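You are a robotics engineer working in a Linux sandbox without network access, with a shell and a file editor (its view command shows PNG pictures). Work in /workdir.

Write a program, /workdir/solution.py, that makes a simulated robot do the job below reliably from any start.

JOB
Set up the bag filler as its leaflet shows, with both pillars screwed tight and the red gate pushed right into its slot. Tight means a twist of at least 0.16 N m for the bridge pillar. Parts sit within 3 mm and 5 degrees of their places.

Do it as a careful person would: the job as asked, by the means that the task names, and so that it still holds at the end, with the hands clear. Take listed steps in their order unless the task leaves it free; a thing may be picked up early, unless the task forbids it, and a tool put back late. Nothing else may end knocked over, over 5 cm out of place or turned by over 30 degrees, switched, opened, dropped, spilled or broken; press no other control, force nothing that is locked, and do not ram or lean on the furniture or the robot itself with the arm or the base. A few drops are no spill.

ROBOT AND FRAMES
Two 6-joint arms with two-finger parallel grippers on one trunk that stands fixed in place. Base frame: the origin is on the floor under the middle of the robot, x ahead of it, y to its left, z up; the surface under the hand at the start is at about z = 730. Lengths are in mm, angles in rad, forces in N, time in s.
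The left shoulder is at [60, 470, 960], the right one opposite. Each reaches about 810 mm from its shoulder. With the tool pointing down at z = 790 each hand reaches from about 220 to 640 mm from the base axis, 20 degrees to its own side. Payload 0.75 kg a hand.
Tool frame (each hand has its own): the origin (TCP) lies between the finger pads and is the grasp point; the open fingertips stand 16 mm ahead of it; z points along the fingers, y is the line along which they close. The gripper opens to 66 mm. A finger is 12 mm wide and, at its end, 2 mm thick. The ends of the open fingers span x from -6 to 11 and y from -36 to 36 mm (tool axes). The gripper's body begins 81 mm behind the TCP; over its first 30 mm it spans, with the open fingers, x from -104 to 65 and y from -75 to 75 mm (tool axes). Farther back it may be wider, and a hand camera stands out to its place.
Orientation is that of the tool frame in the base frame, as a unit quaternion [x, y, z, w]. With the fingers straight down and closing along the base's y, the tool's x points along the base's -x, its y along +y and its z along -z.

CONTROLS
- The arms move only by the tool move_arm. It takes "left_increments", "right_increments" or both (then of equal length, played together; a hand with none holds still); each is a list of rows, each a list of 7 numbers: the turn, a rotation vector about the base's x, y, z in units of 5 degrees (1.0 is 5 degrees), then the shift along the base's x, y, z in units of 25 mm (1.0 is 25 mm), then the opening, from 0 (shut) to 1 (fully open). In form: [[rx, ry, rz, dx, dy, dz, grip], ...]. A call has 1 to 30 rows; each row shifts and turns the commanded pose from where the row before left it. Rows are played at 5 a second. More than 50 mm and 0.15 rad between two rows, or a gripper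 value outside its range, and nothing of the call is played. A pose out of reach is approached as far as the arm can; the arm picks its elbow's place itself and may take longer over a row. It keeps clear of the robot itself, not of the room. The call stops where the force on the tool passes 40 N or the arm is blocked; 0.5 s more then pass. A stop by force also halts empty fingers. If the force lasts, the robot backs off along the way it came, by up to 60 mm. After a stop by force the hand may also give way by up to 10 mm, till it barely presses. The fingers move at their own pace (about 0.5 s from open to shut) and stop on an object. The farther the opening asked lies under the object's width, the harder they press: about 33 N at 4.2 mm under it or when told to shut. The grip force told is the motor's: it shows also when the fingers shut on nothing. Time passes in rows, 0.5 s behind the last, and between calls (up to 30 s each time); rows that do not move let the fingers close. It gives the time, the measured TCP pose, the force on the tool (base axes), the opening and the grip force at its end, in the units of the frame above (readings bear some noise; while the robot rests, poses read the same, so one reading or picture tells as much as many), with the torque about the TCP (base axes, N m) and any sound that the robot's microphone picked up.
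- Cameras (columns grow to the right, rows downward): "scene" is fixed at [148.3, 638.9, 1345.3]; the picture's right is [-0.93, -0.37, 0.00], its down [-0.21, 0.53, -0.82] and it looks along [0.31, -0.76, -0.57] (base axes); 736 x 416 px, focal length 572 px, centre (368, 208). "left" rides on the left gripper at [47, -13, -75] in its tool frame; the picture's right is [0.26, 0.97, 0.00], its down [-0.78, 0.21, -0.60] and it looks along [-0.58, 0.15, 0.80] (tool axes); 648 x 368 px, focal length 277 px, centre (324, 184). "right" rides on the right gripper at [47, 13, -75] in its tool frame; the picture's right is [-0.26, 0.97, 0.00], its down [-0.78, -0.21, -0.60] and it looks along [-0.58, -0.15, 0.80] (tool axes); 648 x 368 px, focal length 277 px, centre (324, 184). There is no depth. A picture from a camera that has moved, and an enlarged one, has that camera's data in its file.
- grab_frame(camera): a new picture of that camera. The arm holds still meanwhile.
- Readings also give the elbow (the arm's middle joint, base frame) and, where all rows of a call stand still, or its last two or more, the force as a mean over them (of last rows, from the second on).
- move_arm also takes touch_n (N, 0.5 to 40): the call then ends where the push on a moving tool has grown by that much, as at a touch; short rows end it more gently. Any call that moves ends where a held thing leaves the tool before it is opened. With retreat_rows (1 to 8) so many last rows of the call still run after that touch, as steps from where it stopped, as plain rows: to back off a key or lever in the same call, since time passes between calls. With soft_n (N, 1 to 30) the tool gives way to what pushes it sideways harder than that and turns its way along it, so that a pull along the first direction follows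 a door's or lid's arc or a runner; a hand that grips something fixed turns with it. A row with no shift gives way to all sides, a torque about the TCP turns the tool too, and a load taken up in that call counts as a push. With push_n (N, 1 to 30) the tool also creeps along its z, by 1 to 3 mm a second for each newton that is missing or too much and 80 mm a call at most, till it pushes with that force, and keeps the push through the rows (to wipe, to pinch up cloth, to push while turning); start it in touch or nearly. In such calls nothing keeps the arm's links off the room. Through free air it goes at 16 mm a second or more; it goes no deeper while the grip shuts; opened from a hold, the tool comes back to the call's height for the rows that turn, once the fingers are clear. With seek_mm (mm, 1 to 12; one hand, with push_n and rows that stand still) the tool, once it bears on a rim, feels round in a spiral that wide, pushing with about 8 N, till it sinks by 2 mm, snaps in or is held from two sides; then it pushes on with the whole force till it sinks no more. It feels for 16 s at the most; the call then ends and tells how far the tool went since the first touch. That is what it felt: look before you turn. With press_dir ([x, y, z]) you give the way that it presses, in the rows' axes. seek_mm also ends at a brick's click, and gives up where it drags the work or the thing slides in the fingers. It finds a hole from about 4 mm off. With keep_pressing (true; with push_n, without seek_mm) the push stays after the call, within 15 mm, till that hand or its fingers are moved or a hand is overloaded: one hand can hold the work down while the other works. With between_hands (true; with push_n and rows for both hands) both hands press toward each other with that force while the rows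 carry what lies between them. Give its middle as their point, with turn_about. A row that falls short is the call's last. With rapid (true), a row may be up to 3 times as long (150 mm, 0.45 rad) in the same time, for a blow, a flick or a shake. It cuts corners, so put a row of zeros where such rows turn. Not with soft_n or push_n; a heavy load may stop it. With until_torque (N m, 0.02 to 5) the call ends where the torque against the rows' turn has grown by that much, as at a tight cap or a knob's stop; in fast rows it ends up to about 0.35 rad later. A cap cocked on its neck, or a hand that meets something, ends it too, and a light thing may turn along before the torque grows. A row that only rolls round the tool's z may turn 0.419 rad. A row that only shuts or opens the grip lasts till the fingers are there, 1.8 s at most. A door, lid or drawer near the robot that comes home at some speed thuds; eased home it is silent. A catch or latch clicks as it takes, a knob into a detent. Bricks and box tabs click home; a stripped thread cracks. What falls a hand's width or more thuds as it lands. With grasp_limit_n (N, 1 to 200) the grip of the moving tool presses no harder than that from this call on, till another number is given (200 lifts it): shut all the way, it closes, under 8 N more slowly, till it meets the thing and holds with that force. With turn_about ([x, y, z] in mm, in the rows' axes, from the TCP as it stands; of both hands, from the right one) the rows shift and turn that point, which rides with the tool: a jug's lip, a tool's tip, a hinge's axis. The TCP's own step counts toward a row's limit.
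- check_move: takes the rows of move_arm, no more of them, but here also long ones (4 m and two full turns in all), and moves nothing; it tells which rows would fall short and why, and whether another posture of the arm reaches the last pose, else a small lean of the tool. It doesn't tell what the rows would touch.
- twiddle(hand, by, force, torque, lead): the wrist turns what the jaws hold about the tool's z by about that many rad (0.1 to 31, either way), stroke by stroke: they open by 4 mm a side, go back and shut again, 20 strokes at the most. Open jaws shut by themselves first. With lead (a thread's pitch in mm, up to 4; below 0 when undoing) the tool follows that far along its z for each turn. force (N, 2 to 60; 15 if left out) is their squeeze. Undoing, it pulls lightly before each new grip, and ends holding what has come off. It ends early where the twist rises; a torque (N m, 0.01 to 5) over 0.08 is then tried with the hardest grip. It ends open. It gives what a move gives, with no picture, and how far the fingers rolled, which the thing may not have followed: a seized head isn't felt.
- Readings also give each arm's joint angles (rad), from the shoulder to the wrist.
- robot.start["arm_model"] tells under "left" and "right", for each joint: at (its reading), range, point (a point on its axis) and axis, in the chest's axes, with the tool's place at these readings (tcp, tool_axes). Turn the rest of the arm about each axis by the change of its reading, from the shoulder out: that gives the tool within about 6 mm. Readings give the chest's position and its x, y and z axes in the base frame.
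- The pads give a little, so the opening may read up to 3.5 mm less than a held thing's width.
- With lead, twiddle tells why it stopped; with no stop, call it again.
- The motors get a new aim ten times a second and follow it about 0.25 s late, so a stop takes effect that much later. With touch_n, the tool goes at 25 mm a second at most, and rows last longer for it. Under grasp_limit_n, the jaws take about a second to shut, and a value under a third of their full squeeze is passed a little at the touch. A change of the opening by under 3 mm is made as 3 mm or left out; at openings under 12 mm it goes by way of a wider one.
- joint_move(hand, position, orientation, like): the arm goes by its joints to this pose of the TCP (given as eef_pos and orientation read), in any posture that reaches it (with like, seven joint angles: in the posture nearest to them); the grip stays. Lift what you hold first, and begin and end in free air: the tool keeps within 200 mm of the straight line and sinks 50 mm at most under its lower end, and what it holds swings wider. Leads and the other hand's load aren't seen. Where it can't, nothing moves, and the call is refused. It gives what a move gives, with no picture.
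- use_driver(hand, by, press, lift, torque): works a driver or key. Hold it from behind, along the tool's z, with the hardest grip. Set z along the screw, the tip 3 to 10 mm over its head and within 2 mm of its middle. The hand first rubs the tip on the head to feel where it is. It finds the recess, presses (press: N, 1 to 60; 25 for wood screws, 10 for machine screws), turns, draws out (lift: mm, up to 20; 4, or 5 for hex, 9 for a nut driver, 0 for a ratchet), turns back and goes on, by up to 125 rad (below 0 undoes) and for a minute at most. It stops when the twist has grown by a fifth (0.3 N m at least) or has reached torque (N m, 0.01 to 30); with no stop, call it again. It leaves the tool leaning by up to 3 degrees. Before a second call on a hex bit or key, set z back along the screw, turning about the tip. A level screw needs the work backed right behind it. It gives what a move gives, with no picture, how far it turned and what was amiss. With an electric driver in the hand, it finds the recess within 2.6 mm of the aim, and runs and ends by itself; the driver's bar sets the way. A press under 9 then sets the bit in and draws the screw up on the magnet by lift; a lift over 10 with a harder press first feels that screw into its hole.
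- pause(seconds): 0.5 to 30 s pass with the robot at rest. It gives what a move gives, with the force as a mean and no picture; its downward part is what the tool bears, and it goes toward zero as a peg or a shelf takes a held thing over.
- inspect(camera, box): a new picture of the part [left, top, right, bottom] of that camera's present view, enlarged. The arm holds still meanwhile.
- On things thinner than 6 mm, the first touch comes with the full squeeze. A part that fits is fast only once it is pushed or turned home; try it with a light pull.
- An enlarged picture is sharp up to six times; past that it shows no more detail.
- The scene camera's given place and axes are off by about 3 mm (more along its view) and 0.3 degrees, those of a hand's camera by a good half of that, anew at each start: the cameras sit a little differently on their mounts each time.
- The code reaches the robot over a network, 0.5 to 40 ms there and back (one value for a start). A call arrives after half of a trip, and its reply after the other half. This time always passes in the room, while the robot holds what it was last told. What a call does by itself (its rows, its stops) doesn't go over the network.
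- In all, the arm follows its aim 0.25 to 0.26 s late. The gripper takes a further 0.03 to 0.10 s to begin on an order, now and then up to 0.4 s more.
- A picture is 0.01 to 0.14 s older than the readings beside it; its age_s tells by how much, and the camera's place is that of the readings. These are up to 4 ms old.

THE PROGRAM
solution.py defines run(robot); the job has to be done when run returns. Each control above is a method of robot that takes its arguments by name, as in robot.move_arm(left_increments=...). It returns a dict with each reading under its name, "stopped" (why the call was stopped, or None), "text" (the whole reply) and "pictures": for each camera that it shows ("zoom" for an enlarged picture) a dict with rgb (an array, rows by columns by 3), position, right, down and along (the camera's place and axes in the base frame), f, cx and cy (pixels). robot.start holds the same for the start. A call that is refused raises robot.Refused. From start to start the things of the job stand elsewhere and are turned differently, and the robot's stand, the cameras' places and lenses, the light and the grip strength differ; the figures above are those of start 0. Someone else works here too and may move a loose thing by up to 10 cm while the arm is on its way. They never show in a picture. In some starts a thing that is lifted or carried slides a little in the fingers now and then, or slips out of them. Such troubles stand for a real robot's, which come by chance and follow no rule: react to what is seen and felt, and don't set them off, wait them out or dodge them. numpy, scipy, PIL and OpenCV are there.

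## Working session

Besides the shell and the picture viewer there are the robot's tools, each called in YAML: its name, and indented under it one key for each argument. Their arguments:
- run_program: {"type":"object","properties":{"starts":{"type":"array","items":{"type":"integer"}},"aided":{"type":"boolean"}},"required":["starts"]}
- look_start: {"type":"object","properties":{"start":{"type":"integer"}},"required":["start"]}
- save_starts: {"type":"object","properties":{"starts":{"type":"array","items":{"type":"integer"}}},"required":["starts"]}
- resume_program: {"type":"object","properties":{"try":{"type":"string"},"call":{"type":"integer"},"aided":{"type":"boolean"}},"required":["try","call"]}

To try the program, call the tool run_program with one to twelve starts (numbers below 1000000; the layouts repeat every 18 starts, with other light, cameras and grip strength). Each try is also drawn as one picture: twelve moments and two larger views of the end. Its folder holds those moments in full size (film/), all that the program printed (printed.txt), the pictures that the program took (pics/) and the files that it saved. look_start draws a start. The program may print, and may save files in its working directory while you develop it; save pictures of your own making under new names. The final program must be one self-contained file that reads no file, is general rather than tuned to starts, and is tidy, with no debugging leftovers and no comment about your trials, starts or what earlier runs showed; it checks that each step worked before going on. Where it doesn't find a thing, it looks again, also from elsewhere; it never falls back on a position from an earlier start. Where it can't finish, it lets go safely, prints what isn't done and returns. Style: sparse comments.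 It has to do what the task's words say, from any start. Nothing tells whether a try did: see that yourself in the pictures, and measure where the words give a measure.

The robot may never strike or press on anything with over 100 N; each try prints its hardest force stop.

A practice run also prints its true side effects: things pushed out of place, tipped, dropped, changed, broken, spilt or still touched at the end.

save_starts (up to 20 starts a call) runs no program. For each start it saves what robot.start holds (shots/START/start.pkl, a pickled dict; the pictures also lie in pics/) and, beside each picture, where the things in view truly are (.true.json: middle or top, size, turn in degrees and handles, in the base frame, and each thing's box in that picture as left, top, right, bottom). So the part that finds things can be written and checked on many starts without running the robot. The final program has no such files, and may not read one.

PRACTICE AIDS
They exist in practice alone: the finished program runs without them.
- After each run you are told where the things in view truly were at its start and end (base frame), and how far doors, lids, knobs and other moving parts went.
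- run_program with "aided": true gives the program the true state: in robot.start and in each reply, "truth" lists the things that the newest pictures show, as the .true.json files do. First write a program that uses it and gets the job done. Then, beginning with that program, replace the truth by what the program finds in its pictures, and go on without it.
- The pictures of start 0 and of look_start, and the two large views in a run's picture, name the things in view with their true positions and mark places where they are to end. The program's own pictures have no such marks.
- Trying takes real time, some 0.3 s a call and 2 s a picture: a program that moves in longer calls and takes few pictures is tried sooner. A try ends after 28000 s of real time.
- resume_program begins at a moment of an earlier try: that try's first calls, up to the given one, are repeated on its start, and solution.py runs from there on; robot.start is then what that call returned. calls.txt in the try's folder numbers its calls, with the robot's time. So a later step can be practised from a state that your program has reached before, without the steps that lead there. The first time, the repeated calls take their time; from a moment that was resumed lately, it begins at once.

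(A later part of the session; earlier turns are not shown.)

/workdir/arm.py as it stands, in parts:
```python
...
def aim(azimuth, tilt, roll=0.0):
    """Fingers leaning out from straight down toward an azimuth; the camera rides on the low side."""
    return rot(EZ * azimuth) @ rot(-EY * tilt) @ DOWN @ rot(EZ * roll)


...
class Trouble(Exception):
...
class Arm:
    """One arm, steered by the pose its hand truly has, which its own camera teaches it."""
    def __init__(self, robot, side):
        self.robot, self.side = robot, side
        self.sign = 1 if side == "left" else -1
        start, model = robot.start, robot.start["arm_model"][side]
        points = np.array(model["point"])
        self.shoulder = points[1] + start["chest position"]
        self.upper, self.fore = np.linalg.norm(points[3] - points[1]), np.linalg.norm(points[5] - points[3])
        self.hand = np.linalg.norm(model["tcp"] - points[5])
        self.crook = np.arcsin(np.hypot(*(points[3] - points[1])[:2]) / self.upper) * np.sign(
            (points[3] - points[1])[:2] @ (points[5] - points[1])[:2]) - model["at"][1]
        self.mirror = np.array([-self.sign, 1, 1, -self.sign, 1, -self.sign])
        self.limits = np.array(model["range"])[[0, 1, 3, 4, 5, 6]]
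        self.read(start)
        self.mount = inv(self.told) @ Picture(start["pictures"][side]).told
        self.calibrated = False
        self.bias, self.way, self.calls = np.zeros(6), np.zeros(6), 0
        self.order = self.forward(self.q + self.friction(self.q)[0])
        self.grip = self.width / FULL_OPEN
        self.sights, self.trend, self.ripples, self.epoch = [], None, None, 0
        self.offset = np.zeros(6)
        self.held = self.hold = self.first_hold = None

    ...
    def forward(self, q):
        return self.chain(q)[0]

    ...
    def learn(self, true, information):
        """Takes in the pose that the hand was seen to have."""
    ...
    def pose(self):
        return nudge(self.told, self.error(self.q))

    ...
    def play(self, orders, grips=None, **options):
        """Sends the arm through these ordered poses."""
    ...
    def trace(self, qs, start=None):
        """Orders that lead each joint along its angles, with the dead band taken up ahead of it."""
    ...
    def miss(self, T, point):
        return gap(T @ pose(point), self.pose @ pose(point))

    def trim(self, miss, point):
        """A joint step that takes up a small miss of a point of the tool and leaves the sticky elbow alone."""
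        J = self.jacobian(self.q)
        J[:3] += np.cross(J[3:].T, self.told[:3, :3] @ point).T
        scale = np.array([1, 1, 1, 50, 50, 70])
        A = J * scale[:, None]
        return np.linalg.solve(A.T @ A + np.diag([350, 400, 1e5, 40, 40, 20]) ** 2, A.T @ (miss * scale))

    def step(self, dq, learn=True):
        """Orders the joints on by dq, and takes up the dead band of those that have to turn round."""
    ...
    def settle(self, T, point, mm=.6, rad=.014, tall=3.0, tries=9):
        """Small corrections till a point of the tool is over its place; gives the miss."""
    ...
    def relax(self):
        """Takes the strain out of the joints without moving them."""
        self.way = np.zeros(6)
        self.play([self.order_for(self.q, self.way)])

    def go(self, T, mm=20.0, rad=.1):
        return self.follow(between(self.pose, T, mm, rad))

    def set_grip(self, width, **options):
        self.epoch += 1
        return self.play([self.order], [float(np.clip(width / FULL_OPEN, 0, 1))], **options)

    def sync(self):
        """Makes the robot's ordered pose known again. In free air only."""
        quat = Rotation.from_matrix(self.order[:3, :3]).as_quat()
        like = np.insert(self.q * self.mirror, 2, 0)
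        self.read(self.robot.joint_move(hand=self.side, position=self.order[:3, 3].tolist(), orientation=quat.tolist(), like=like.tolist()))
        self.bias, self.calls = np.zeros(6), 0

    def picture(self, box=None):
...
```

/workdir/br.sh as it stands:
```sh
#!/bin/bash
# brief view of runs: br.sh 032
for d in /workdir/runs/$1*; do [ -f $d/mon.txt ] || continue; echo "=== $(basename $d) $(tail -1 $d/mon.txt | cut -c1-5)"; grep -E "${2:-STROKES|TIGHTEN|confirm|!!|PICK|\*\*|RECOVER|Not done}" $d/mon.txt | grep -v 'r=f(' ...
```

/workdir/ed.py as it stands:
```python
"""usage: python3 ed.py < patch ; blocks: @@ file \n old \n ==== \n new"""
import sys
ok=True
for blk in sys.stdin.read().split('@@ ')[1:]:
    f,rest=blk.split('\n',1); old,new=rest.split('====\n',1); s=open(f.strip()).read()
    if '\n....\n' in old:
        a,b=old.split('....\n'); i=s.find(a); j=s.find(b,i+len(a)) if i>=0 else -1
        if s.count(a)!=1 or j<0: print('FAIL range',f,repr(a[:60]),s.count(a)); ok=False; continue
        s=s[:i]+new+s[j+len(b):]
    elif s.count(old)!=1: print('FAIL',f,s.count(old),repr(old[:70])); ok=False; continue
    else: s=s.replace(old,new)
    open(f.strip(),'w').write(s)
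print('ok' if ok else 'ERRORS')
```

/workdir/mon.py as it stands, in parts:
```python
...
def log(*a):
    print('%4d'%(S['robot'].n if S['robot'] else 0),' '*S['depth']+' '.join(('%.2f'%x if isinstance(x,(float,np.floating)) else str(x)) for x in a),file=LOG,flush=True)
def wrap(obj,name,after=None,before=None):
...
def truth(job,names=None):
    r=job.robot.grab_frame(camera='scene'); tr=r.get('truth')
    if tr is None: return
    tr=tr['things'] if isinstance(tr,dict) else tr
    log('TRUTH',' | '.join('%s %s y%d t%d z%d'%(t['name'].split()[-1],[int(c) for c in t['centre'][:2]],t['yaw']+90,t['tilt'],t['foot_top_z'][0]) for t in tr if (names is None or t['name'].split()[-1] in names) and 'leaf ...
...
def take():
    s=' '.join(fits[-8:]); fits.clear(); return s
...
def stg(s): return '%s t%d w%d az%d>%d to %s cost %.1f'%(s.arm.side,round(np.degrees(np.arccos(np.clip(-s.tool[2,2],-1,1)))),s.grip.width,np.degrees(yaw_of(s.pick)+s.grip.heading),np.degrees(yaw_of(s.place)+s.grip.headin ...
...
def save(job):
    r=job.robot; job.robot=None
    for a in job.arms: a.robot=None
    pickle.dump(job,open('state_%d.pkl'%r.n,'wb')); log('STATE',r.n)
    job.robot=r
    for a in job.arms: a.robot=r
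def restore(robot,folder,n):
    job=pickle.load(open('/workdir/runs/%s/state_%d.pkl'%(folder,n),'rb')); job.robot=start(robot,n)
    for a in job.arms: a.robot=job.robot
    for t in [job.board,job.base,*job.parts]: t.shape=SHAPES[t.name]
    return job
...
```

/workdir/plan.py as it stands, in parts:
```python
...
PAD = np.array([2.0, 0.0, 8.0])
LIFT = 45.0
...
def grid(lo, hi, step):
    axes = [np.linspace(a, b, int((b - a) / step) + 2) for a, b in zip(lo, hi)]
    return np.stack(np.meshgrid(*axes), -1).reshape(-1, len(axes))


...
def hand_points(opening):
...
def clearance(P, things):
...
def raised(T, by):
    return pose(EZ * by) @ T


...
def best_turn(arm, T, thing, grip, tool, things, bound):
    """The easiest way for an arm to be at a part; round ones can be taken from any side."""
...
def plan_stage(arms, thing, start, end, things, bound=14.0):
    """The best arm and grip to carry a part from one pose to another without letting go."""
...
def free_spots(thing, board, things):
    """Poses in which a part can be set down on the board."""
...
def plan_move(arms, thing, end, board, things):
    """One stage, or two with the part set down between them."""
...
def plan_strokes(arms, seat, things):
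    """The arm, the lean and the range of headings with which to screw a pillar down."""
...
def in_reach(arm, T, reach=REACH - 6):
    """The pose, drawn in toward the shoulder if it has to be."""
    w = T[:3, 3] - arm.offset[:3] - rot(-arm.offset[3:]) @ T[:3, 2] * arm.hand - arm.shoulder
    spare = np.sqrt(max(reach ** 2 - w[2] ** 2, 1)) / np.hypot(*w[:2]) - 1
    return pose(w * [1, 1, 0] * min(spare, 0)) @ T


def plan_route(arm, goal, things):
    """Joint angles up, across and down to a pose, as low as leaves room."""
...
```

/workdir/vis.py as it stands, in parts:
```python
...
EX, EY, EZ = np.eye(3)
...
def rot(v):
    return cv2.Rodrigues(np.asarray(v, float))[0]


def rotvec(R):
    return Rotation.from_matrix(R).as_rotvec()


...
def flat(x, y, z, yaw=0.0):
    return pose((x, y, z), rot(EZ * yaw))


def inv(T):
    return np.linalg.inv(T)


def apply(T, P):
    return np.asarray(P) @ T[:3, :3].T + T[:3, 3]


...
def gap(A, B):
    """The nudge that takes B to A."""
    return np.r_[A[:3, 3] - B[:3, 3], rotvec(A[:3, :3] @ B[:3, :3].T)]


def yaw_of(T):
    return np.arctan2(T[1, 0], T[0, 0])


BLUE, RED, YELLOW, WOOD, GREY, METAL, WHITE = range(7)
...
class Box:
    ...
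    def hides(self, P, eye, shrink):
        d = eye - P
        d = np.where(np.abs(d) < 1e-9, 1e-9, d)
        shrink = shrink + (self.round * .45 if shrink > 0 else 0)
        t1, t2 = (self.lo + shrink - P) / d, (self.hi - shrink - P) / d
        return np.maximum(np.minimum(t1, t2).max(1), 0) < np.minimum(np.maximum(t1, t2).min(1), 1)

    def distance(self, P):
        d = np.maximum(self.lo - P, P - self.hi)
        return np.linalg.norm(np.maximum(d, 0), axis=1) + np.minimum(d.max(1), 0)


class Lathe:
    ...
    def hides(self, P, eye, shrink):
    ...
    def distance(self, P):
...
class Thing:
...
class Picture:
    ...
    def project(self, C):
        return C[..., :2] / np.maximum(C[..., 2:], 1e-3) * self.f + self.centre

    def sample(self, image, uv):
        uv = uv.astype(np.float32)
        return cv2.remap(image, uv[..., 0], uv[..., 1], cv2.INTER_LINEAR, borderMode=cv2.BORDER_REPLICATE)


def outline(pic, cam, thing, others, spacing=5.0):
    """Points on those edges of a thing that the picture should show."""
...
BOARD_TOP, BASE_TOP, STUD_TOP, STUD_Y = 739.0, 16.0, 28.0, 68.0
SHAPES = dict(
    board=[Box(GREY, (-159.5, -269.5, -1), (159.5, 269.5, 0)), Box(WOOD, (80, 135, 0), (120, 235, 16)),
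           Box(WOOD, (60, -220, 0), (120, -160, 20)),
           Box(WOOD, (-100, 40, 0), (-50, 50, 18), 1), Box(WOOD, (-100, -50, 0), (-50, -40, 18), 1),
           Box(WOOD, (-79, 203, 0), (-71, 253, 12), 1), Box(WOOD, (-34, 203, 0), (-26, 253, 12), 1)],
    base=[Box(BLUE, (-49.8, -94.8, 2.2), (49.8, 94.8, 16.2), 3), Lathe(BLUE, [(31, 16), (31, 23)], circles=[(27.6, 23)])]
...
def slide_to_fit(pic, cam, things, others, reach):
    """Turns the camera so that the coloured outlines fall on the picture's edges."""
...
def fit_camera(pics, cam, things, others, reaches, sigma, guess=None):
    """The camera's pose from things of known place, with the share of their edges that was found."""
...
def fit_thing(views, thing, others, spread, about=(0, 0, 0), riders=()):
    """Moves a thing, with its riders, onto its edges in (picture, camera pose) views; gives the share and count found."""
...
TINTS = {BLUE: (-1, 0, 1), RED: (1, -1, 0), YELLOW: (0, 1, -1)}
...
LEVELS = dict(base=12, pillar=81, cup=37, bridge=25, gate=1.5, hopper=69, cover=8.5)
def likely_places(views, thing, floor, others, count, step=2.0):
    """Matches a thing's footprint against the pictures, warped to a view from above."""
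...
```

View /workdir/tmp/a.png

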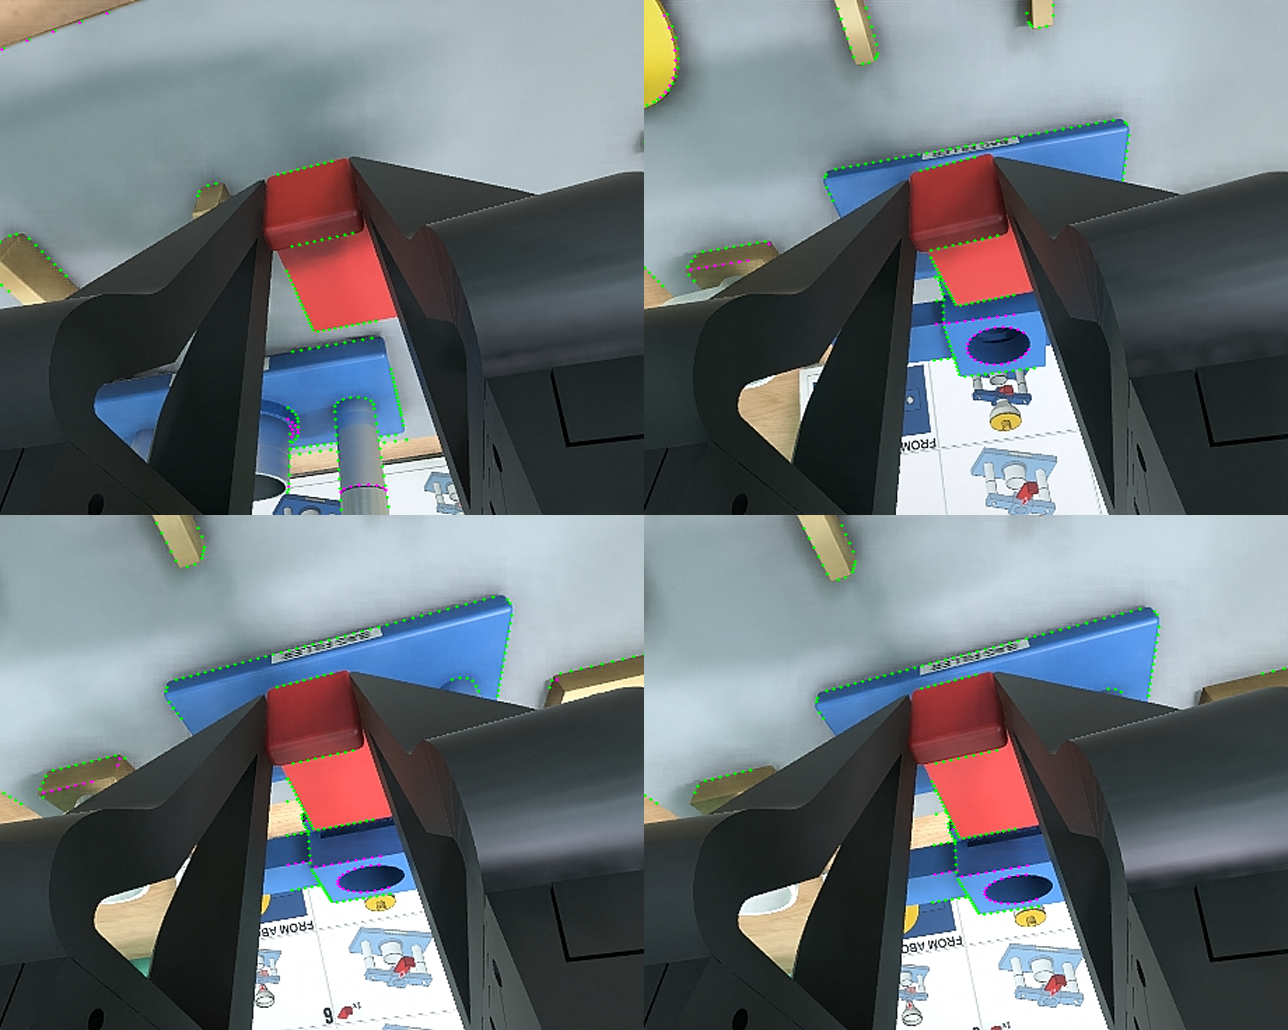

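```bash
cd /workdir && cp job.py tmp/job_v1.py && python3 ed.py <<'E'
@@ plan.py
HAND = [Box(None, (-33, -76, -108), (33, 76, -79)), Box(None, (33, -28, -100), (66, 28, -70)),
====
HAND = [Box(None, (-33, -76, -108), (33, 76, -79)), Box(None, (-12, -76, -79), (18, 76, -71)), Box(None, (33, -28, -100), (66, 28, -70)),
@@ plan.py
    points = [P[box.distance(P) > -.1] for box, step in zip(HAND, (11, 11, 16, 24)) for P in [grid(box.lo, box.hi, step)]]
====
    points = [P[box.distance(P) > -.1] for box, step in zip(HAND, (11, 9, 11, 16, 24)) for P in [grid(box.lo, box.hi, step)]]
@@ vis.py
        self.name, self.shape, self.T = name, shape, T
====
        self.name, self.shape, self.T, self.last = name, shape, T, None
@@ arm.py
        self.held = self.hold = self.first_hold = None
====
        self.held = self.hold = self.gripped = None
@@ arm.py
    def joints_for(self, T):
====
    @property
    def slipped(self):
        return self.held is not None and self.width < max(self.gripped - 3, EMPTY)

    def joints_for(self, T):
@@ arm.py
FULL_OPEN, REACH = 66.0, 592.0
====
FULL_OPEN, EMPTY, REACH = 66.0, .9, 592.0
E
cat > job.py <<'E'
from plan import *

BASE_ON_BOARD = pose((60, 0, 0))
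HOLDERS = dict(pillar=[(100, 155, 0), (100, 215, 0)], hopper=[(90, -190, 8)], gate=[(-44, 228, 12)])
# Each part's place on the base, how deep it goes into what takes it, and from what height it may be let go.
SEATS = dict(cup=((0, 0, BASE_TOP), 7, 3.5), bridge=((0, 0, 82), 17, 3.5), hopper=((0, 0, 108), 12, 3.5), cover=((0, 0, 171), 7, 3))
NOSE, MOUTH, SLOT_DEPTH = np.array([36.4, 0, 0]), np.array([-23.0, 0, 21]), 41.0
LIP = grid((-31, -20, 20.7), (-26, 20, 20.7), 4)
PITCH, THREAD = 1.25, 5.4
SEATED, TIGHT = .13, .28
OFFSETS = [(0, 0), (0, 0), (.7, 0), (-.7, 0), (0, .7), (0, -.7)]
COARSE, FINE = (14, 9, 6, 4, 2.5), (6, 4, 2.5)
SURVEY = ([(-130, 190), (0, 190), (-110, 60), (-110, -60), (-130, -190), (0, -190)]
          + [(x, y) for y in (-260, -130, 0, 130, 260) for x in (-190, -60, 70)])


class Job:
    def __init__(self, robot):
        self.robot = robot
        self.arms = [Arm(robot, side) for side in ("left", "right")]
        self.board, self.base, self.cup, self.bridge, self.gate, self.hopper, self.cover, *self.pillars = (
            Thing(name, SHAPES[name]) for name in ("board", "base", "cup", "bridge", "gate", "hopper", "cover", "pillar", "pillar"))
        self.parts = [self.bridge, self.cover, self.gate, self.hopper, self.cup, *self.pillars]
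        self.mounted, self.walls, self.stages = {}, [], []
        self.busy, self.blind = self.arms[0], 0

    def things(self, but=None):
        return [t for t in [self.board, self.base, *self.parts] if t.T is not None and t is not but]

    def obstacles(self, but=None):
        return self.things(but) + self.walls

    def loose(self):
        return [part for part in self.parts if part not in self.mounted and part is not self.busy.held]

    def lose(self, part, why):
        part.last, part.T = part.T, None
        self.mounted.pop(part, None)
        return Trouble("the %s %s" % (part.name, why))

    def home(self, arm):
        return pose((300, arm.sign * 410, 1010), aim(0, 0))

    def check(self, arm, reply):
        if reply["stopped"]:
            raise Trouble("the %s arm was stopped: %s" % (arm.side, reply["stopped"]))

    def travel(self, arm, goal):
        if self.busy is not arm:
            self.travel(self.busy, self.home(self.busy))
        self.busy = arm
        route, leg = plan_route(arm, goal, self.obstacles(arm.held)), 6 if arm.held else 30
        for k in range(0, len(route), leg):
            qs = route[k:k + leg]
            self.check(arm, arm.run(qs))
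            if arm.slipped:
                raise Trouble("the %s slipped" % arm.held.name)
            if np.linalg.norm(gap(arm.told, arm.forward(qs[-1]))[:3]) > 25:
                raise Trouble("the %s arm is held back" % arm.side)
        if arm.calls > 12:
            arm.sync()

    def wake(self):
        for arm in self.arms:
            arm.go(raised(arm.pose, max(1000 - arm.pose[2, 3], 0)))
            arm.go(self.home(arm), 30)
            arm.sync()

    # Seeing

    def board_views(self):
        if self.board.T is None:
            pic = Picture(self.robot.start["pictures"]["scene"])
            yield pic, pic.told
        self.travel(self.busy, self.home(self.busy))
        pic = Picture(self.robot.grab_frame(camera="scene")["pictures"]["scene"])
        yield pic, pic.told
        for x, y in ((400, 120), (400, -120), (320, 200), (320, -200), (460, 250), (460, -250)):
            arm = self.arms[int(y < 0)]
            self.travel(arm, in_reach(arm, pose((x, y, 1010), aim(-arm.sign * .4, 0))))
            pic = arm.picture()
            yield pic, arm.pose @ arm.mount

    def find_board(self):
        for pic, told in self.board_views():
            best = .6, None
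            for T in likely_places([(pic, told)], self.base, BOARD_TOP, [], 2):
                base = Thing("base", self.base.shape, T)
                fit_thing([(pic, told)], base, [], (8, 8, .1, 1e-3, 1e-3, .08))
                pair = [base, Thing("board", self.board.shape, base.T @ inv(BASE_ON_BOARD))]
                cam, _, share, count = fit_camera([pic], told, pair, pair, (12, 9) + FINE, (15, .04))
                if share > best[0] and count > 150:
                    turn = rot(EZ * gap(told, cam)[5])
                    at = told[:3, 3] + turn @ (base.T[:3, 3] - cam[:3, 3])
                    best = share, flat(at[0], at[1], BOARD_TOP, yaw_of(turn @ base.T[:3, :3]))
            if best[1] is not None:
                self.move_base(best[1])
                self.board.T, self.blind = best[1] @ inv(BASE_ON_BOARD), 0
                table = Thing("table", [Box(None, (-900, -900, -90), (900, 900, -9))], self.board.T)
                leaflet = Thing("leaflet", [Box(None, (0, -600, -50), (300, 600, 320))], self.board.T @ pose((168, 0, 0), rot(EY * .42)))
                self.walls = [table, leaflet]
                return
        raise Trouble("the board was not found")

    def move_base(self, T):
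        self.base.T = T
        for part, seat in self.mounted.items():
            part.T = T @ seat

    def look(self, arm, shaken=False):
        """Takes a picture, and learns from it where the hand, its load and the base are."""
        pic = arm.picture()
        if arm.held:
            self.see_hold(arm, pic)
        things, guess = self.things(), arm.pose @ arm.mount
        anchors = [self.board] if shaken else [self.board, self.base, *self.mounted]
        for wide in (len(arm.sights) < 2, True):
            cam = slide_to_fit(pic, guess, anchors, things, 40 if not arm.sights else 16) if wide else guess
            cam, H, share, count = fit_camera([pic], cam, anchors, things, COARSE if wide else FINE,
                                              (15, .05) if wide else (4, .015), guess)
            if share > .55 and count > 20:
                true, M = cam @ inv(arm.mount), np.eye(6)
                M[:3, 3:] = np.cross(np.eye(3), cam[:3, 3] - true[:3, 3]).T
                arm.learn(true, M.T @ H @ M)
                self.blind = 0
                break
        else:
            self.blind += share < .4 and count > 60 * share
        if self.blind > 2:
            raise Trouble("the board is not where it was")
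        view = pic, arm.pose @ arm.mount
        if arm.held:
            arm.held.T = arm.pose @ arm.hold
        self.follow_base(view, 3 if shaken else .4)
        return view

    def follow_base(self, view, mm):
        before = self.base.T
        riders = [part for part in self.mounted if part not in self.pillars]
        for spread, needed in ((mm, .55), (8, .7)):
            share, count = fit_thing([view], self.base, self.things(), (spread, spread, 1e-3, 1e-6, 1e-6, spread / 100), riders=riders)
            found = share > needed and count >= 30
            self.move_base(self.base.T if found else before)
            if found or count < 45 * share:
                return

    def see_hold(self, arm, pic):
        """Finds how the held part lies in the fingers; it may have slid down between them."""
        if arm.width > EMPTY:
            others = [Thing(t.name, t.shape, inv(arm.pose) @ t.T) for t in self.mounted]
            down, fits = -arm.pose[2, :3], [(0, arm.hold)]
            for slid, wide in ((0, 1), (0, 3), (9, 2), (18, 2), (27, 2)):
                part = Thing(arm.held.name, arm.held.shape, pose(down * slid) @ arm.hold)
                share, count = fit_thing([(pic, arm.mount)], part, others, (2 * wide, .5, 2 * wide, .03, .04 * wide, .03),
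                                         apply(inv(arm.hold), PAD))
                doubt = 20 * (slid < 20) if arm.slipped else 15 * (slid > 0) + 3 * (wide > 1)
                fits.append((count * (2 - 1 / max(share, .1)) - doubt, part.T))
            score, hold = max(fits, key=lambda fit: fit[0])
            if score > 0 or not arm.slipped:
                arm.hold, arm.gripped = hold, arm.width
                arm.held.T = arm.pose @ hold
                return
        part, arm.held = arm.held, None
        part.T = arm.pose @ arm.hold
        raise self.lose(part, "has left the hand")

    def lip_missing(self, views):
        """Whether the pictures show something else where the bridge's lip should be."""
        blue = []
        for pic, cam in views:
            P = apply(self.bridge.T, LIP + EZ * .5)
            uv = pic.project(apply(inv(cam), P))
            seen = (uv > 3).all(1) & (uv < pic.size - 4).all(1) & (pic.sample(pic.blocked, uv[None])[0] == 0)
            for thing in self.things():
                for solid in thing.shape:
                    seen &= ~solid.hides(apply(inv(thing.T), P), apply(inv(thing.T), cam[:3, 3]), -.1)
            rgb = pic.sample(pic.soft, uv[None])[0][seen]
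            blue += list(rgb @ TINTS[BLUE] / (rgb.mean(1) + 20) > .4)
        return len(blue) > 15 and np.mean(blue) < .5

    def fit_standing(self, views, part, mm):
        lean = .03 if part is self.bridge else 1e-4
        for again in (False, True):
            found = fit_thing(views, part, self.things(), (mm, mm, min(mm, 3), lean, lean, mm / 70), (0, 0, LEVELS[part.name]))
            if again or part is not self.bridge or not self.lip_missing(views):
                return found
            part.T = part.T @ flat(0, 0, 0, np.pi)

    def spot(self, views, part):
        """Searches the pictures for a part that stands somewhere on or by the board."""
        others, best = self.things(), (.55, None)
        guesses = [self.board.T @ pose(p) for p in HOLDERS.get(part.name, [])] + [part.last] * (part.last is not None)
        for T in guesses + likely_places(views, part, BOARD_TOP, others, 4):
            part.T = T
            share, count = self.fit_standing(views, part, 6)
            clear = clearance(apply(part.T, [(0, 0, LEVELS[part.name])]), others[1:]) > 5
            if clear and count > 25 and share > best[0]:
                best = share, part.T
        part.T = best[1]

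    def survey(self):
        """Looks over the board, from more and more places, till every part is found."""
        missing = [part for part in self.parts if part.T is None]
        places, views = [apply(self.board.T, (x, y, 250)) for x, y in SURVEY], []
        if len(missing) == 1 and missing[0].last is not None:
            places.sort(key=lambda at: np.linalg.norm((at - missing[0].last[:3, 3])[:2]))
        for at in places if missing else []:
            arm = self.arms[int(at[1] < 0)]
            self.travel(arm, in_reach(arm, pose(at, aim(-arm.sign * .25, 0))))
            views.append(self.look(arm))
            if len(views) % 3 == 0 and len(views) > len(missing) / 2:
                for part in missing:
                    self.spot(views, part)
                missing = [part for part in missing if part.T is None]
                if not missing:
                    break
        if missing:
            raise Trouble("not found: " + ", ".join(part.name for part in missing))

    def watch(self, arm, part, mm):
        """Looks at a standing part again and takes in where it is now."""
        view, before = self.look(arm), part.T
        share, count = self.fit_standing([view], part, mm)
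        if share < .5 or count < 15:
            part.T = before
            raise self.lose(part, "is no longer where it was")
        moved = gap(part.T, before)
        if np.linalg.norm(moved[:3]) > 9 or np.linalg.norm(moved[3:]) > .15:
            raise Trouble("the %s has moved" % part.name)
        return view

    def notice_moves(self, view):
        for part in self.loose():
            if len(outline(*view, part, self.things())["uv"]) > 30:
                seen = Thing(part.name, part.shape, part.T)
                share, _ = fit_thing([view], seen, self.things(part), (3, 3, 1, .01, .01, .03))
                if share < .3:
                    raise self.lose(part, "is no longer where it was")

    def sits(self, part, seat):
        at = inv(self.base.T @ seat) @ part.T
        turn = np.arccos(min(at[2, 2], 1)) if part.round else np.linalg.norm(rotvec(at[:3, :3]))
        return np.linalg.norm(at[:3, 3]) < 2.5 and turn < .07

    def confirm(self, arm, part, seat):
        """Checks by eye that a part sits at its place."""
        view, best = self.look(arm), (.5, part.T, False)
        for start, mm in ((self.base.T @ seat, 2), (part.T, 2), (part.T, 6)):
            part.T = start
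            share, count = fit_thing([view], part, self.things(), np.repeat([mm, mm / 100], 3), (0, 0, LEVELS[part.name]))
            if share > best[0] and count > 15:
                best = share + .05, part.T, True
        _, part.T, seen = best
        if not seen:
            raise self.lose(part, "is not seen at its place")
        if not self.sits(part, seat):
            raise Trouble("the %s does not sit at its place" % part.name)

    # Carrying

    def vantage(self, arm, T, back=110):
        """A free pose behind T from which the hand's camera shows what is at T."""
        for up in range(0, 200, 20):
            goal = in_reach(arm, raised(T @ pose(-EZ * back), up))
            if clearance(apply(goal, hand_points(66)), self.obstacles()) > 22:
                break
        return goal

    def grasp(self, part, stages):
        self.stages = stages
        _, arm, grip, tool, part.T, _ = stages[0]
        self.travel(arm, self.vantage(arm, part.T @ tool))
        self.notice_moves(self.watch(arm, part, 6))
        arm.set_grip(grip.opening)
        self.travel(arm, raised(part.T @ tool, LIFT))
        self.watch(arm, part, 3)
        arm.settle(raised(part.T @ tool, LIFT), PAD, 2, .02, 8)
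        self.check(arm, arm.go(part.T @ tool, 8))
        self.watch(arm, part, 1)
        arm.settle(part.T @ tool, PAD, .8, tall=2)
        arm.set_grip(0, grasp_limit_n=200)
        if not max(grip.width - 5, EMPTY) < arm.width < grip.width + 4:
            raise Trouble("the fingers missed the %s" % part.name)
        arm.held, arm.hold, arm.gripped = part, inv(arm.pose) @ part.T, arm.width

    def lift(self, arm):
        part, floor = arm.held, arm.held.T[2, 3]
        self.check(arm, arm.go(raised(arm.pose, LIFT - 8), 6))
        self.look(arm)
        risen = part.T[2, 3] - floor
        if risen < 12:
            self.check(arm, arm.go(raised(arm.pose, -risen), 4))
            self.release(arm)
            part.T = raised(part.T, floor - part.T[2, 3])
            raise Trouble("the %s did not come along" % part.name)

    def advance(self, arm, at, end, free_till, point=(0, 0, 0), lag=5.0, step=2.5):
        """Goes along at(s) toward end till the hand is held back, steering while it is free; gives the s reached."""
        point = apply(arm.hold, point)
        way = at(1)[:3, 3] - at(0)[:3, 3]
        s = reached = -arm.miss(at(0), point)[:3] @ way
        while reached > end and reached - s < lag:
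            dq = arm.joints_for(at(s - step)) - arm.joints_for(at(s))
            if reached > free_till:
                dq += .5 * arm.trim(arm.miss(at(reached), point), point)
            self.check(arm, arm.step(dq, learn=False))
            s, reached = s - step, -arm.miss(at(0), point)[:3] @ way
        return reached

    def put(self, arm, seat, depth, enough):
        """Lowers the held part to a pose in the base's frame, of which the last depth is a close fit."""
        def at(height):
            return pose((*offset, height)) @ self.base.T @ seat @ inv(arm.hold)

        def foot():
            return apply(arm.hold, (0, 0, 0))

        offset = 0, 0
        self.travel(arm, at(max(depth + 22, LIFT - 10)))
        self.look(arm)
        for offset in OFFSETS:
            self.check(arm, arm.go(at(depth + 14), 6))
            arm.settle(at(depth + 14), foot(), 1.5, .012, 5)
            self.advance(arm, at, depth + 8, 0)
            self.look(arm)
            self.advance(arm, at, -9, depth + .5)
            self.look(arm)
            if -arm.miss(at(0), foot())[2] < enough:
                return
            arm.relax()
        raise Trouble("the %s does not go in" % arm.held.name)

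    def release(self, arm):
        arm.relax()
        part, arm.held = arm.held, None
        part.T = arm.pose @ arm.hold
        arm.set_grip(self.stages[0].grip.opening)
        self.check(arm, arm.go(raised(arm.pose, LIFT - 5), 8))

    def set_down(self, arm, T):
        part = arm.held
        self.put(arm, inv(self.base.T) @ T, 8 * (part is self.hopper), 3.5)
        self.release(arm)
        part.T = T
        self.watch(arm, part, 4)

    def set_aside(self, arm):
        """Stands the held part on the nearest free spot that the hand can get to."""
        part, things = arm.held, self.obstacles(arm.held)
        for spot in sorted(free_spots(part, self.board, things), key=lambda T: np.linalg.norm(T[:2, 3] - part.T[:2, 3])):
            T = best_turn(arm, spot, part, self.stages[0].grip, inv(arm.hold), things, 8)[1]
            if T is not None:
                return self.set_down(arm, T)
        self.set_down(arm, self.stages[0].pick)

    def bring(self, part, seat):
        """Gets a part into a hand that can take it to its seat; gives that arm."""
        for last_leg in (False, True):
            if not self.busy.held:
                end, things = self.base.T @ seat, self.obstacles(part)
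                direct = last_leg and plan_stage(self.arms, part, part.T, end, things, 24)
                stages = [direct] if direct else plan_move(self.arms, part, end, self.board, things)[1]
                if not stages:
                    break
                self.grasp(part, stages)
                self.lift(self.busy)
            if len(self.stages) == 1:
                return self.busy
            self.set_down(self.busy, self.stages[0].place)
        raise Trouble("no arm can carry the %s to its place" % part.name)

    # The leaflet's steps

    def prepare(self):
        self.find_board()
        self.survey()

    def mount(self, part, place, depth, enough):
        if not self.sits(part, pose(place)):
            arm = self.bring(part, pose(place))
            seat = flat(*place, yaw_of(inv(self.base.T) @ self.stages[0].place) if part.round else 0)
            self.put(arm, seat, depth, enough)
            self.release(arm)
            self.confirm(arm, part, seat)
        self.mounted[part] = inv(self.base.T) @ part.T

    def gate_depth(self):
        """How far the gate's nose is in the slot, or -inf if it is elsewhere."""
        x, y, z = apply(inv(self.bridge.T) @ self.gate.T, NOSE) - MOUTH
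        return x if self.bridge in self.mounted and abs(y) < 10 and abs(z) < 6 and -10 < x < 50 else -np.inf

    def gate_hand(self, arm, depth, side=0.0, lift=0.0, yaw=0.0, dip=0.0):
        """The hand's pose for a pose of the gate's nose; with a yaw, the corner away from the arm leads and hangs low."""
        turn = rot(EZ * yaw * arm.sign) @ rot(EY * dip) @ rot(EX * yaw * arm.sign / 5)
        return self.bridge.T @ pose(MOUTH + [depth, side * arm.sign, lift], turn) @ pose(-NOSE) @ inv(arm.hold)

    def enter_slot(self, arm):
        """Lands the nose on the lip, puts one corner in and leads it against its wall, which brings the other in line."""
        def above(lift):
            return self.gate_hand(arm, -6.5, 3.5, lift, .13, .11)

        self.travel(arm, self.gate_hand(arm, -14, 3.5, 30, .13, .11))
        self.look(arm)
        self.check(arm, arm.go(above(13), 5))
        self.look(arm)
        arm.settle(above(13), apply(arm.hold, NOSE), 1, .012, 5)
        self.advance(arm, above, -.5, 1, NOSE, step=2)
        self.look(arm)
        path = [arm.pose] + [self.gate_hand(arm, *way) for way in (
            (-4.5, 3.5, -2, .13, .1), (-2.5, 3.5, -3.5, .13, .09), (-.5, 3.2, -4, .13, .09), (1.5, 2, -4, .13, .09),
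            (3, 0, -4, .13, .08), (4, -2, -4, .13, .08), (5, -4, -4, .13, .07), (6.5, -4, -3, .1, .06),
            (8, -3, -2, .06, .04), (10, -2, -1, .02, .02), (12, 0, 0, 0, 0))]
        for A, B in zip(path, path[1:]):
            self.check(arm, arm.step(arm.joints_for(B) - arm.joints_for(A), learn=False))

    def slide_gate(self):
        seat = self.mounted[self.bridge] @ pose(MOUTH - NOSE + EX * SLOT_DEPTH)
        if not self.sits(self.gate, seat):
            if self.gate_depth() > 8 and not self.busy.held:
                stage = plan_stage(self.arms, self.gate, self.gate.T, self.base.T @ seat, self.obstacles(self.gate), 24)
                if not stage:
                    raise Trouble("no arm reaches the gate")
                self.grasp(self.gate, [stage])
            else:
                self.enter_slot(self.bring(self.gate, seat))
            arm = self.busy
            short = self.advance(arm, lambda s: self.gate_hand(arm, SLOT_DEPTH - s), -12, 1, NOSE, lag=8)
            if short > 20:
                raise Trouble("the gate does not go into its slot")
            self.release(arm)
            self.confirm(arm, self.gate, seat)
        self.mounted[self.gate] = inv(self.base.T) @ self.gate.T

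    def set_pillar(self, y):
        place = 0, y, BASE_TOP + THREAD
        on_stud = [p for p in self.pillars if p in self.mounted and abs(self.mounted[p][1, 3] - y) < 9]
        if not on_stud:
            at_hand = [p for p in self.pillars if p is self.busy.held or self.sits(p, pose(place))]
            on_stud = at_hand or sorted((p for p in self.pillars if p not in self.mounted), key=lambda p: plan_move(
                self.arms, p, self.base.T @ pose(place), self.board, self.obstacles(p))[0])
            self.mount(on_stud[0], place, STUD_TOP - BASE_TOP - THREAD, 2)
        self.screw(on_stud[0], pose((0, y, BASE_TOP)))

    def screw(self, pillar, stud):
        arm, tool, heading, sweep = plan_strokes(self.arms, self.base.T @ stud, self.obstacles(pillar))

        def hand(turned, press=0.0):
            return self.base.T @ stud @ flat(0, 0, self.mounted[pillar][2, 3] - BASE_TOP - press, heading - turned) @ tool

        def swing(a, b, press=0.0):
            angles = np.linspace(a, b, int(abs(b - a) / .11) + 2)[1:]
            qs = [arm.joints_for(hand(angle, press)) for angle in angles]
            self.check(arm, arm.play(arm.trace(qs, arm.joints_for(hand(a, press)) if press else None)))

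        self.travel(arm, raised(hand(sweep), LIFT))
        arm.set_grip(40)
        self.look(arm)
        arm.settle(raised(hand(sweep), LIFT), PAD, 2, .02, 8)
        self.check(arm, arm.go(hand(sweep), 8))
        self.look(arm)
        swing(sweep, sweep / 2)
        self.look(arm)
        turned, wanted, whole_thread = 0.0, TIGHT, THREAD / PITCH * 2 * np.pi
        while True:
            swing(sweep if turned else sweep / 2, 0)
            height = self.pillar_height(arm, pillar, stud)
            arm.settle(hand(0), PAD, 1, .02, 5)
            if height < .3 or turned > whole_thread:
                twist = self.tighten(arm, hand, wanted, min(sweep, .75))
                if twist >= wanted:
                    break
                wanted = max(wanted - .02 * (twist > SEATED), TIGHT - .06)
                arm.go(hand(0))
                arm.settle(hand(0), PAD, 1, .02, 5)
            if turned > 1.7 * whole_thread:
                raise Trouble("the pillar does not come tight")
            # A light grip slips on a seated pillar instead of dragging the base round.
            arm.set_grip(0, grasp_limit_n=12)
            if arm.width < 18:
                raise self.lose(pillar, "is no longer on its stud")
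            swing(0, sweep, 3)
            arm.relax()
            arm.set_grip(40)
            turned += sweep
        self.check(arm, arm.go(raised(arm.pose, LIFT - 5), 8))
        if self.pillar_height(arm, pillar, stud) > 1.5:
            raise Trouble("the pillar is not screwed right down")
        self.mounted[pillar] = stud

    def pillar_height(self, arm, pillar, stud):
        """How far a pillar still stands over the base."""
        view, height = self.look(arm, shaken=True), self.mounted[pillar][2, 3] - BASE_TOP
        seen = Thing("pillar", pillar.shape, self.base.T @ stud @ pose(EZ * height))
        share, _ = fit_thing([view], seen, self.things(pillar), (.5, .5, 2, .005, .005, .005), (0, 0, 60))
        if share > .5:
            height = float(np.clip(seen.T[2, 3] - BOARD_TOP - BASE_TOP, 0, THREAD + 1))
        self.mounted[pillar] = stud @ pose(EZ * height)
        return height

    def twist(self, arm):
        return -arm.moment @ arm.pose[:3, 2]

    def tighten(self, arm, hand, wanted, most):
        """Turns on in small steps with the full grip; gives the twist that the pillar stood."""
        arm.set_grip(0, grasp_limit_n=200)
        twists, best, turned, last = [0.0], 0.0, 0.0, arm.joints_for(hand(0))
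        while best < wanted and turned < most:
            turned += .045 if len(twists) > 1 and twists[-1] < SEATED else .015
            q = arm.joints_for(hand(turned, min(len(twists), 3)))
            self.check(arm, arm.step(q - last, learn=False))
            twists.append(self.twist(arm))
            best, last = max(best, np.mean(twists[-2:])), q
        arm.relax()
        arm.set_grip(40)
        return best

    # Getting over troubles

    def back_off(self, arm):
        """Takes the hand, with what it still holds, out of whatever it is in."""
        arm.relax()
        if arm.held and arm.width > EMPTY:
            arm.held.T = arm.pose @ arm.hold
            if arm.held is self.gate and self.gate_depth() > -10:
                arm.go(pose(-self.bridge.T[:3, 0] * (self.gate_depth() + 14)) @ arm.pose, 4)
        elif arm.grip == 0:
            arm.set_grip(arm.width + 16)
            if arm.held:
                part, arm.held = arm.held, None
                part.T = arm.pose @ arm.hold
                self.lose(part, "has left the hand")
        arm.go(in_reach(arm, raised(arm.pose, np.clip(1020 - arm.pose[2, 3], 0, LIFT - 10))), 7)

    def recover(self, afresh):
        arm = self.busy
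        self.back_off(arm)
        if self.board.T is None:
            return
        if self.blind > 1:
            for part in self.loose():
                part.T = None
            self.find_board()
        if arm.held:
            self.look(arm)
            if afresh:
                self.set_aside(arm)
        self.survey()

    def attempt(self, step, *args, tries=9):
        for k in range(tries):
            try:
                if k:
                    self.recover(afresh=k % 3 == 0)
                return step(*args)
            except (Trouble, self.robot.Refused) as trouble:
                last = trouble
        raise Trouble(last)

    def finish(self):
        if self.busy.held:
            self.set_aside(self.busy)
        self.travel(self.busy, self.home(self.busy))


def run(robot):
    job = Job(robot)
    steps = [("finding the parts", job.prepare),
             ("the right pillar", job.set_pillar, -STUD_Y),
             ("the left pillar", job.set_pillar, STUD_Y),
             ("the cup", job.mount, job.cup, *SEATS["cup"]),
             ("the bridge", job.mount, job.bridge, *SEATS["bridge"]),
             ("the gate", job.slide_gate),
             ("the hopper", job.mount, job.hopper, *SEATS["hopper"]),
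             ("the cover", job.mount, job.cover, *SEATS["cover"]),
             ("clearing the hands", job.finish)]
    job.wake()
    try:
        while steps:
            job.attempt(*steps[0][1:])
            steps.pop(0)
        print("The bag filler is set up.")
    except Trouble as trouble:
        print("Not done: %s (%s)." % (", ".join(step[0] for step in steps[:-1] or steps), trouble))
        job.give_up()
E
python3 ed.py <<'E'
@@ job.py
        self.travel(self.busy, self.home(self.busy))


====
        self.travel(self.busy, self.home(self.busy))

    def give_up(self):
        for action in (lambda: self.back_off(self.busy), self.finish, self.finish):
            with suppress(Trouble, self.robot.Refused):
                action()


@@ job.py
from plan import *
====
from plan import *
from contextlib import suppress
E
```

```text
ok
ok
```

```bash
cd /workdir && python3 ed.py <<'E'
@@ job.py
        part, floor = arm.held, arm.held.T[2, 3]
....
            raise Trouble("the %s did not come along" % part.name)
====
        """Lifts what has been grasped, and puts it back if it slides in the fingers."""
        part, origin, hold = arm.held, arm.held.T, arm.hold
        self.check(arm, arm.go(raised(arm.pose, LIFT - 8), 6))
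        self.look(arm)
        if np.linalg.norm(apply(inv(arm.hold), PAD) - apply(inv(hold), PAD)) > 8:
            risen = part.T[2, 3] - origin[2, 3]
            if risen > 12:
                self.set_down(arm, origin)
            else:
                self.check(arm, arm.go(raised(arm.pose, -risen), 4))
                self.release(arm)
                part.T = origin
            raise Trouble("the %s slid in the fingers" % part.name)
@@ job.py
        self.put(arm, inv(self.base.T) @ T, 8 * (part is self.hopper), 3.5)
====
        self.put(arm, inv(self.base.T) @ T, 12 * (part.name in ("hopper", "pillar")), 3.5)
@@ mon.py
wrap(Job,'pick',None,lambda job,part,s: log('PICK',part.name,stg(s)))
====
def grasp_a(st,r,job,part,stages): job.busy.first_hold=job.busy.hold
wrap(Job,'grasp',grasp_a,lambda job,part,s: log('PICK',part.name,len(s),stg(s[0])))
Arm.first_hold=None
def rec_b(job,afresh): log('RECOVER',afresh); truth(job)
wrap(Job,'recover',None,rec_b)
wrap(Job,'notice_moves',lambda st,r,*a: log('others',take()))
wrap(Job,'lip_missing',lambda st,r,*a: r and log('lip missing'))
for n in('mount','set_pillar','slide_gate','prepare','finish','lift','travel','bring','enter_slot'): wrap(Job,n)
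def att_a(st,r,job,*a,**k): save(job)
wrap(Job,'attempt',att_a)
@@ mon.py
        except Exception as e:
            log('!!',name,type(e).__name__,e); raise
====
        except Exception as e:
            if not hasattr(e,'told'): e.told=1; log('!!',name,type(e).__name__,e)
            raise
@@ mon.py
    for t in [job.board,job.base,*job.parts]: t.shape=SHAPES[t.name]
====
    for t in [job.board,job.base,*job.parts]: t.shape=SHAPES[t.name]; t.last=getattr(t,'last',None)
    job.blind=getattr(job,'blind',0); job.stages=getattr(job,'stages',[])
E
cat > full.py <<'E'
import sys; sys.path.insert(0,'/workdir')
from mon import *
def run(robot):
    try: J.run(start(robot))
    except: log(traceback.format_exc())
    class R: robot=S['robot']
    truth(R); log('END')
E
cat > solution.py <<'E'
import sys; sys.path.insert(0,'/workdir')
from mon import *
def run(robot):
    job=restore(robot,'032_start1',600)
    try:
        seat = job.mounted[job.bridge] @ pose(MOUTH - NOSE + EX * SLOT_DEPTH)
        arm=job.bring(job.gate,seat); save(job)
        gh=job.gate_hand
        for side,roll,dip,yaw in ((0,0,0,0),(2,0,0,0),(-2,0,0,0),(0,1.5,0,0),(0,-1.5,0,0),(0,0,3,0),(0,0,-3,0),(3.5,0,0,0),(-3.5,0,0,0),(0,0,0,0)):
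            E=pose(NOSE+EY*side*arm.sign,rot(np.radians([roll*arm.sign,dip,yaw*arm.sign])))@pose(-NOSE)
            job.gate_hand=lambda arm,*a: gh(arm,*a)@arm.hold@E@inv(arm.hold)
            job.enter_slot(arm)
            short=job.advance(arm, lambda s: job.gate_hand(arm, SLOT_DEPTH - s), -12, 1, NOSE, lag=8)
            job.look(arm)
            log('RESULT',side,roll,dip,yaw,'short',short,'depth',job.gate_depth())
            job.back_off(arm)
        del job.gate_hand
        job.attempt(job.slide_gate)
        job.attempt(job.mount,job.hopper,*SEATS['hopper'])
        job.attempt(job.mount,job.cover,*SEATS['cover'])
        job.attempt(job.finish)
    except: log(traceback.format_exc())
    truth(job)
E
python3 -c "import mon" && rm mon.txt
```

```text
ok
```

resume_program:
  try: "032_start1"
  call: 600
  aided: true

```text
start 1: the program ran to its end; ended at 1009 s after 300 calls; force stops 0; side effects: filler gate is still touched; picture: runs/034_start1/film.png
truly, at the start (base frame, mm): catch cup middle [401.0, 70.0, 758.0], turned -46.0 degrees; hopper bridge middle [362.0, -74.0, 759.0], turned -4.0 degrees; slide gate middle [406.0, 178.0, 763.0], turned -90.0 degrees; button hopper middle [540.0, -240.0, 782.0], turned -90.0 degrees; hopper cover middle [358.0, -227.0, 754.0], turned 60.0 degrees; bridge pillar middle [550.0, 165.0, 788.0], turned -90.0 degrees; bridge pillar middle [550.0, 105.0, 788.0], turned -90.0 degrees; filler board middle [450.0, -50.0, 744.0], turned -90.0 degrees; filler base middle [510.0, -50.0, 753.0], turned -90.0 degrees
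truly, at the end (base frame, mm): catch cup middle [511.0, -49.0, 774.0], turned -80.0 degrees; hopper bridge middle [506.0, -49.0, 842.0], turned -90.0 degrees; slide gate middle [487.0, -49.0, 858.0], turned -90.0 degrees; button hopper middle [541.0, -240.0, 782.0], turned -90.0 degrees; hopper cover middle [359.0, -227.0, 754.0], turned 60.0 degrees; bridge pillar middle [511.0, -118.0, 805.0], turned -131.0 degrees; bridge pillar middle [511.0, 18.0, 805.0], turned -113.0 degrees; filler base middle [511.0, -50.0, 753.0], turned -90.0 degrees; filler board middle [451.0, -50.0, 744.0], turned -90.0 degrees; bag filler leaflet middle [770.0, -55.0, 863.0], turned -87.0 degrees
```

```bash
cd /workdir && ./br.sh 034 "RESULT|!!|PICK|RECOVER|confirm|\*\*|advance|Error|File" 200 | tail -70
```

```text
=== 034_start1  900 
 600 PICK gate 2 left t0 w24 az0>0 to [382. 39. 739.] cost 0.9
 623 advance 3 to 8 reached 3.72 off [-0.32 0.67 0.29 0.59 0.53 -0.2 ] F [-2.5 3. 2.7]
 628 advance 4 to -9 reached -1.19 off [ 0.48 -1.49 -0.02 0.21 -0.05 -0.12] F [ 0.3 0.9 13.3]
 633 PICK gate 1 right t6 w24 az0>0 to [501. -49. 842.] cost 1.4
 664 advance 5 to -0.50 reached -5.50 off [-1.43 -2.22 0.12 -0.23 0.15 0.13] F [3.5 5.3 4.7]
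 681 advance 5 to -12 reached 30.94 off [-0.01 1.66 -3.89 -1.03 -0.07 0.03] F [-10.6 -9. -1. ]
 682 RESULT 0 0 0 0 short 30.94 depth 9.38
 698 advance 6 to -0.50 reached -1.57 off [ 0.25 0.24 -0.03 0.28 -0.07 -0.08] F [3.2 3.6 4.4]
 723 advance 13 to -12 reached 4.28 off [ 0.28 1.54 -0.27 -1.76 0.57 0.02] F [-13.4 -10.4 -4.2]
 724 RESULT 2 0 0 0 short 4.28 depth 36.43
 742 advance 7 to -0.50 reached -1.47 off [-0.18 0.16 0.49 -0.09 0.45 0.21] F [2.4 4.1 5.1]
 770 advance 16 to -12 reached -1.08 off [ 0.68 -0.42 -1.02 -0.89 1.43 -0.06] F [-18.1 -15.4 1.9]
 771 RESULT -2 0 0 0 short -1.08 depth 41.46
 788 advance 6 to -0.50 reached -2.75 off [-0.43 -0.29 0.33 0.1 0.28 -0.06] F [6.8 7.4 4.1]
 813 advance 13 to -12 reached 14.19 off [ 1. -0.1 0.25 -1.56 2.08 -0.04] F [-14.5 -13.6 -2. ]
 814 RESULT 0 1.50 0 0 short 14.19 depth 26.95
 829 advance 7 to -0.50 reached -0.70 off [0.66 0.68 0.2 0.11 0.16 0.24] F [-0.1 -0.3 4.4]
 858 advance 17 to -12 reached -0.19 off [ 0.74 1.13 -1.26 -1.07 1.53 -0.29] F [-17.1 -13.7 0.4]
 859 RESULT 0 -1.50 0 0 short -0.19 depth 41.41
 873 advance 5 to -0.50 reached -0.78 off [-0.11 -0.11 0.17 -0.29 0.2 0.36] F [-1.7 -2.4 2.6]
 899 !! advance Trouble a pose is out of the right arm's reach
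 File "solution.py", line 13, in run
 short=job.advance(arm, lambda s: job.gate_hand(arm, SLOT_DEPTH - s), -12, 1, NOSE, lag=8)
 File "/workdir/mon.py", line 17, in g
 File "/workdir/job.py", line 308, in advance
 File "/workdir/arm.py", line 133, in joints_for
```

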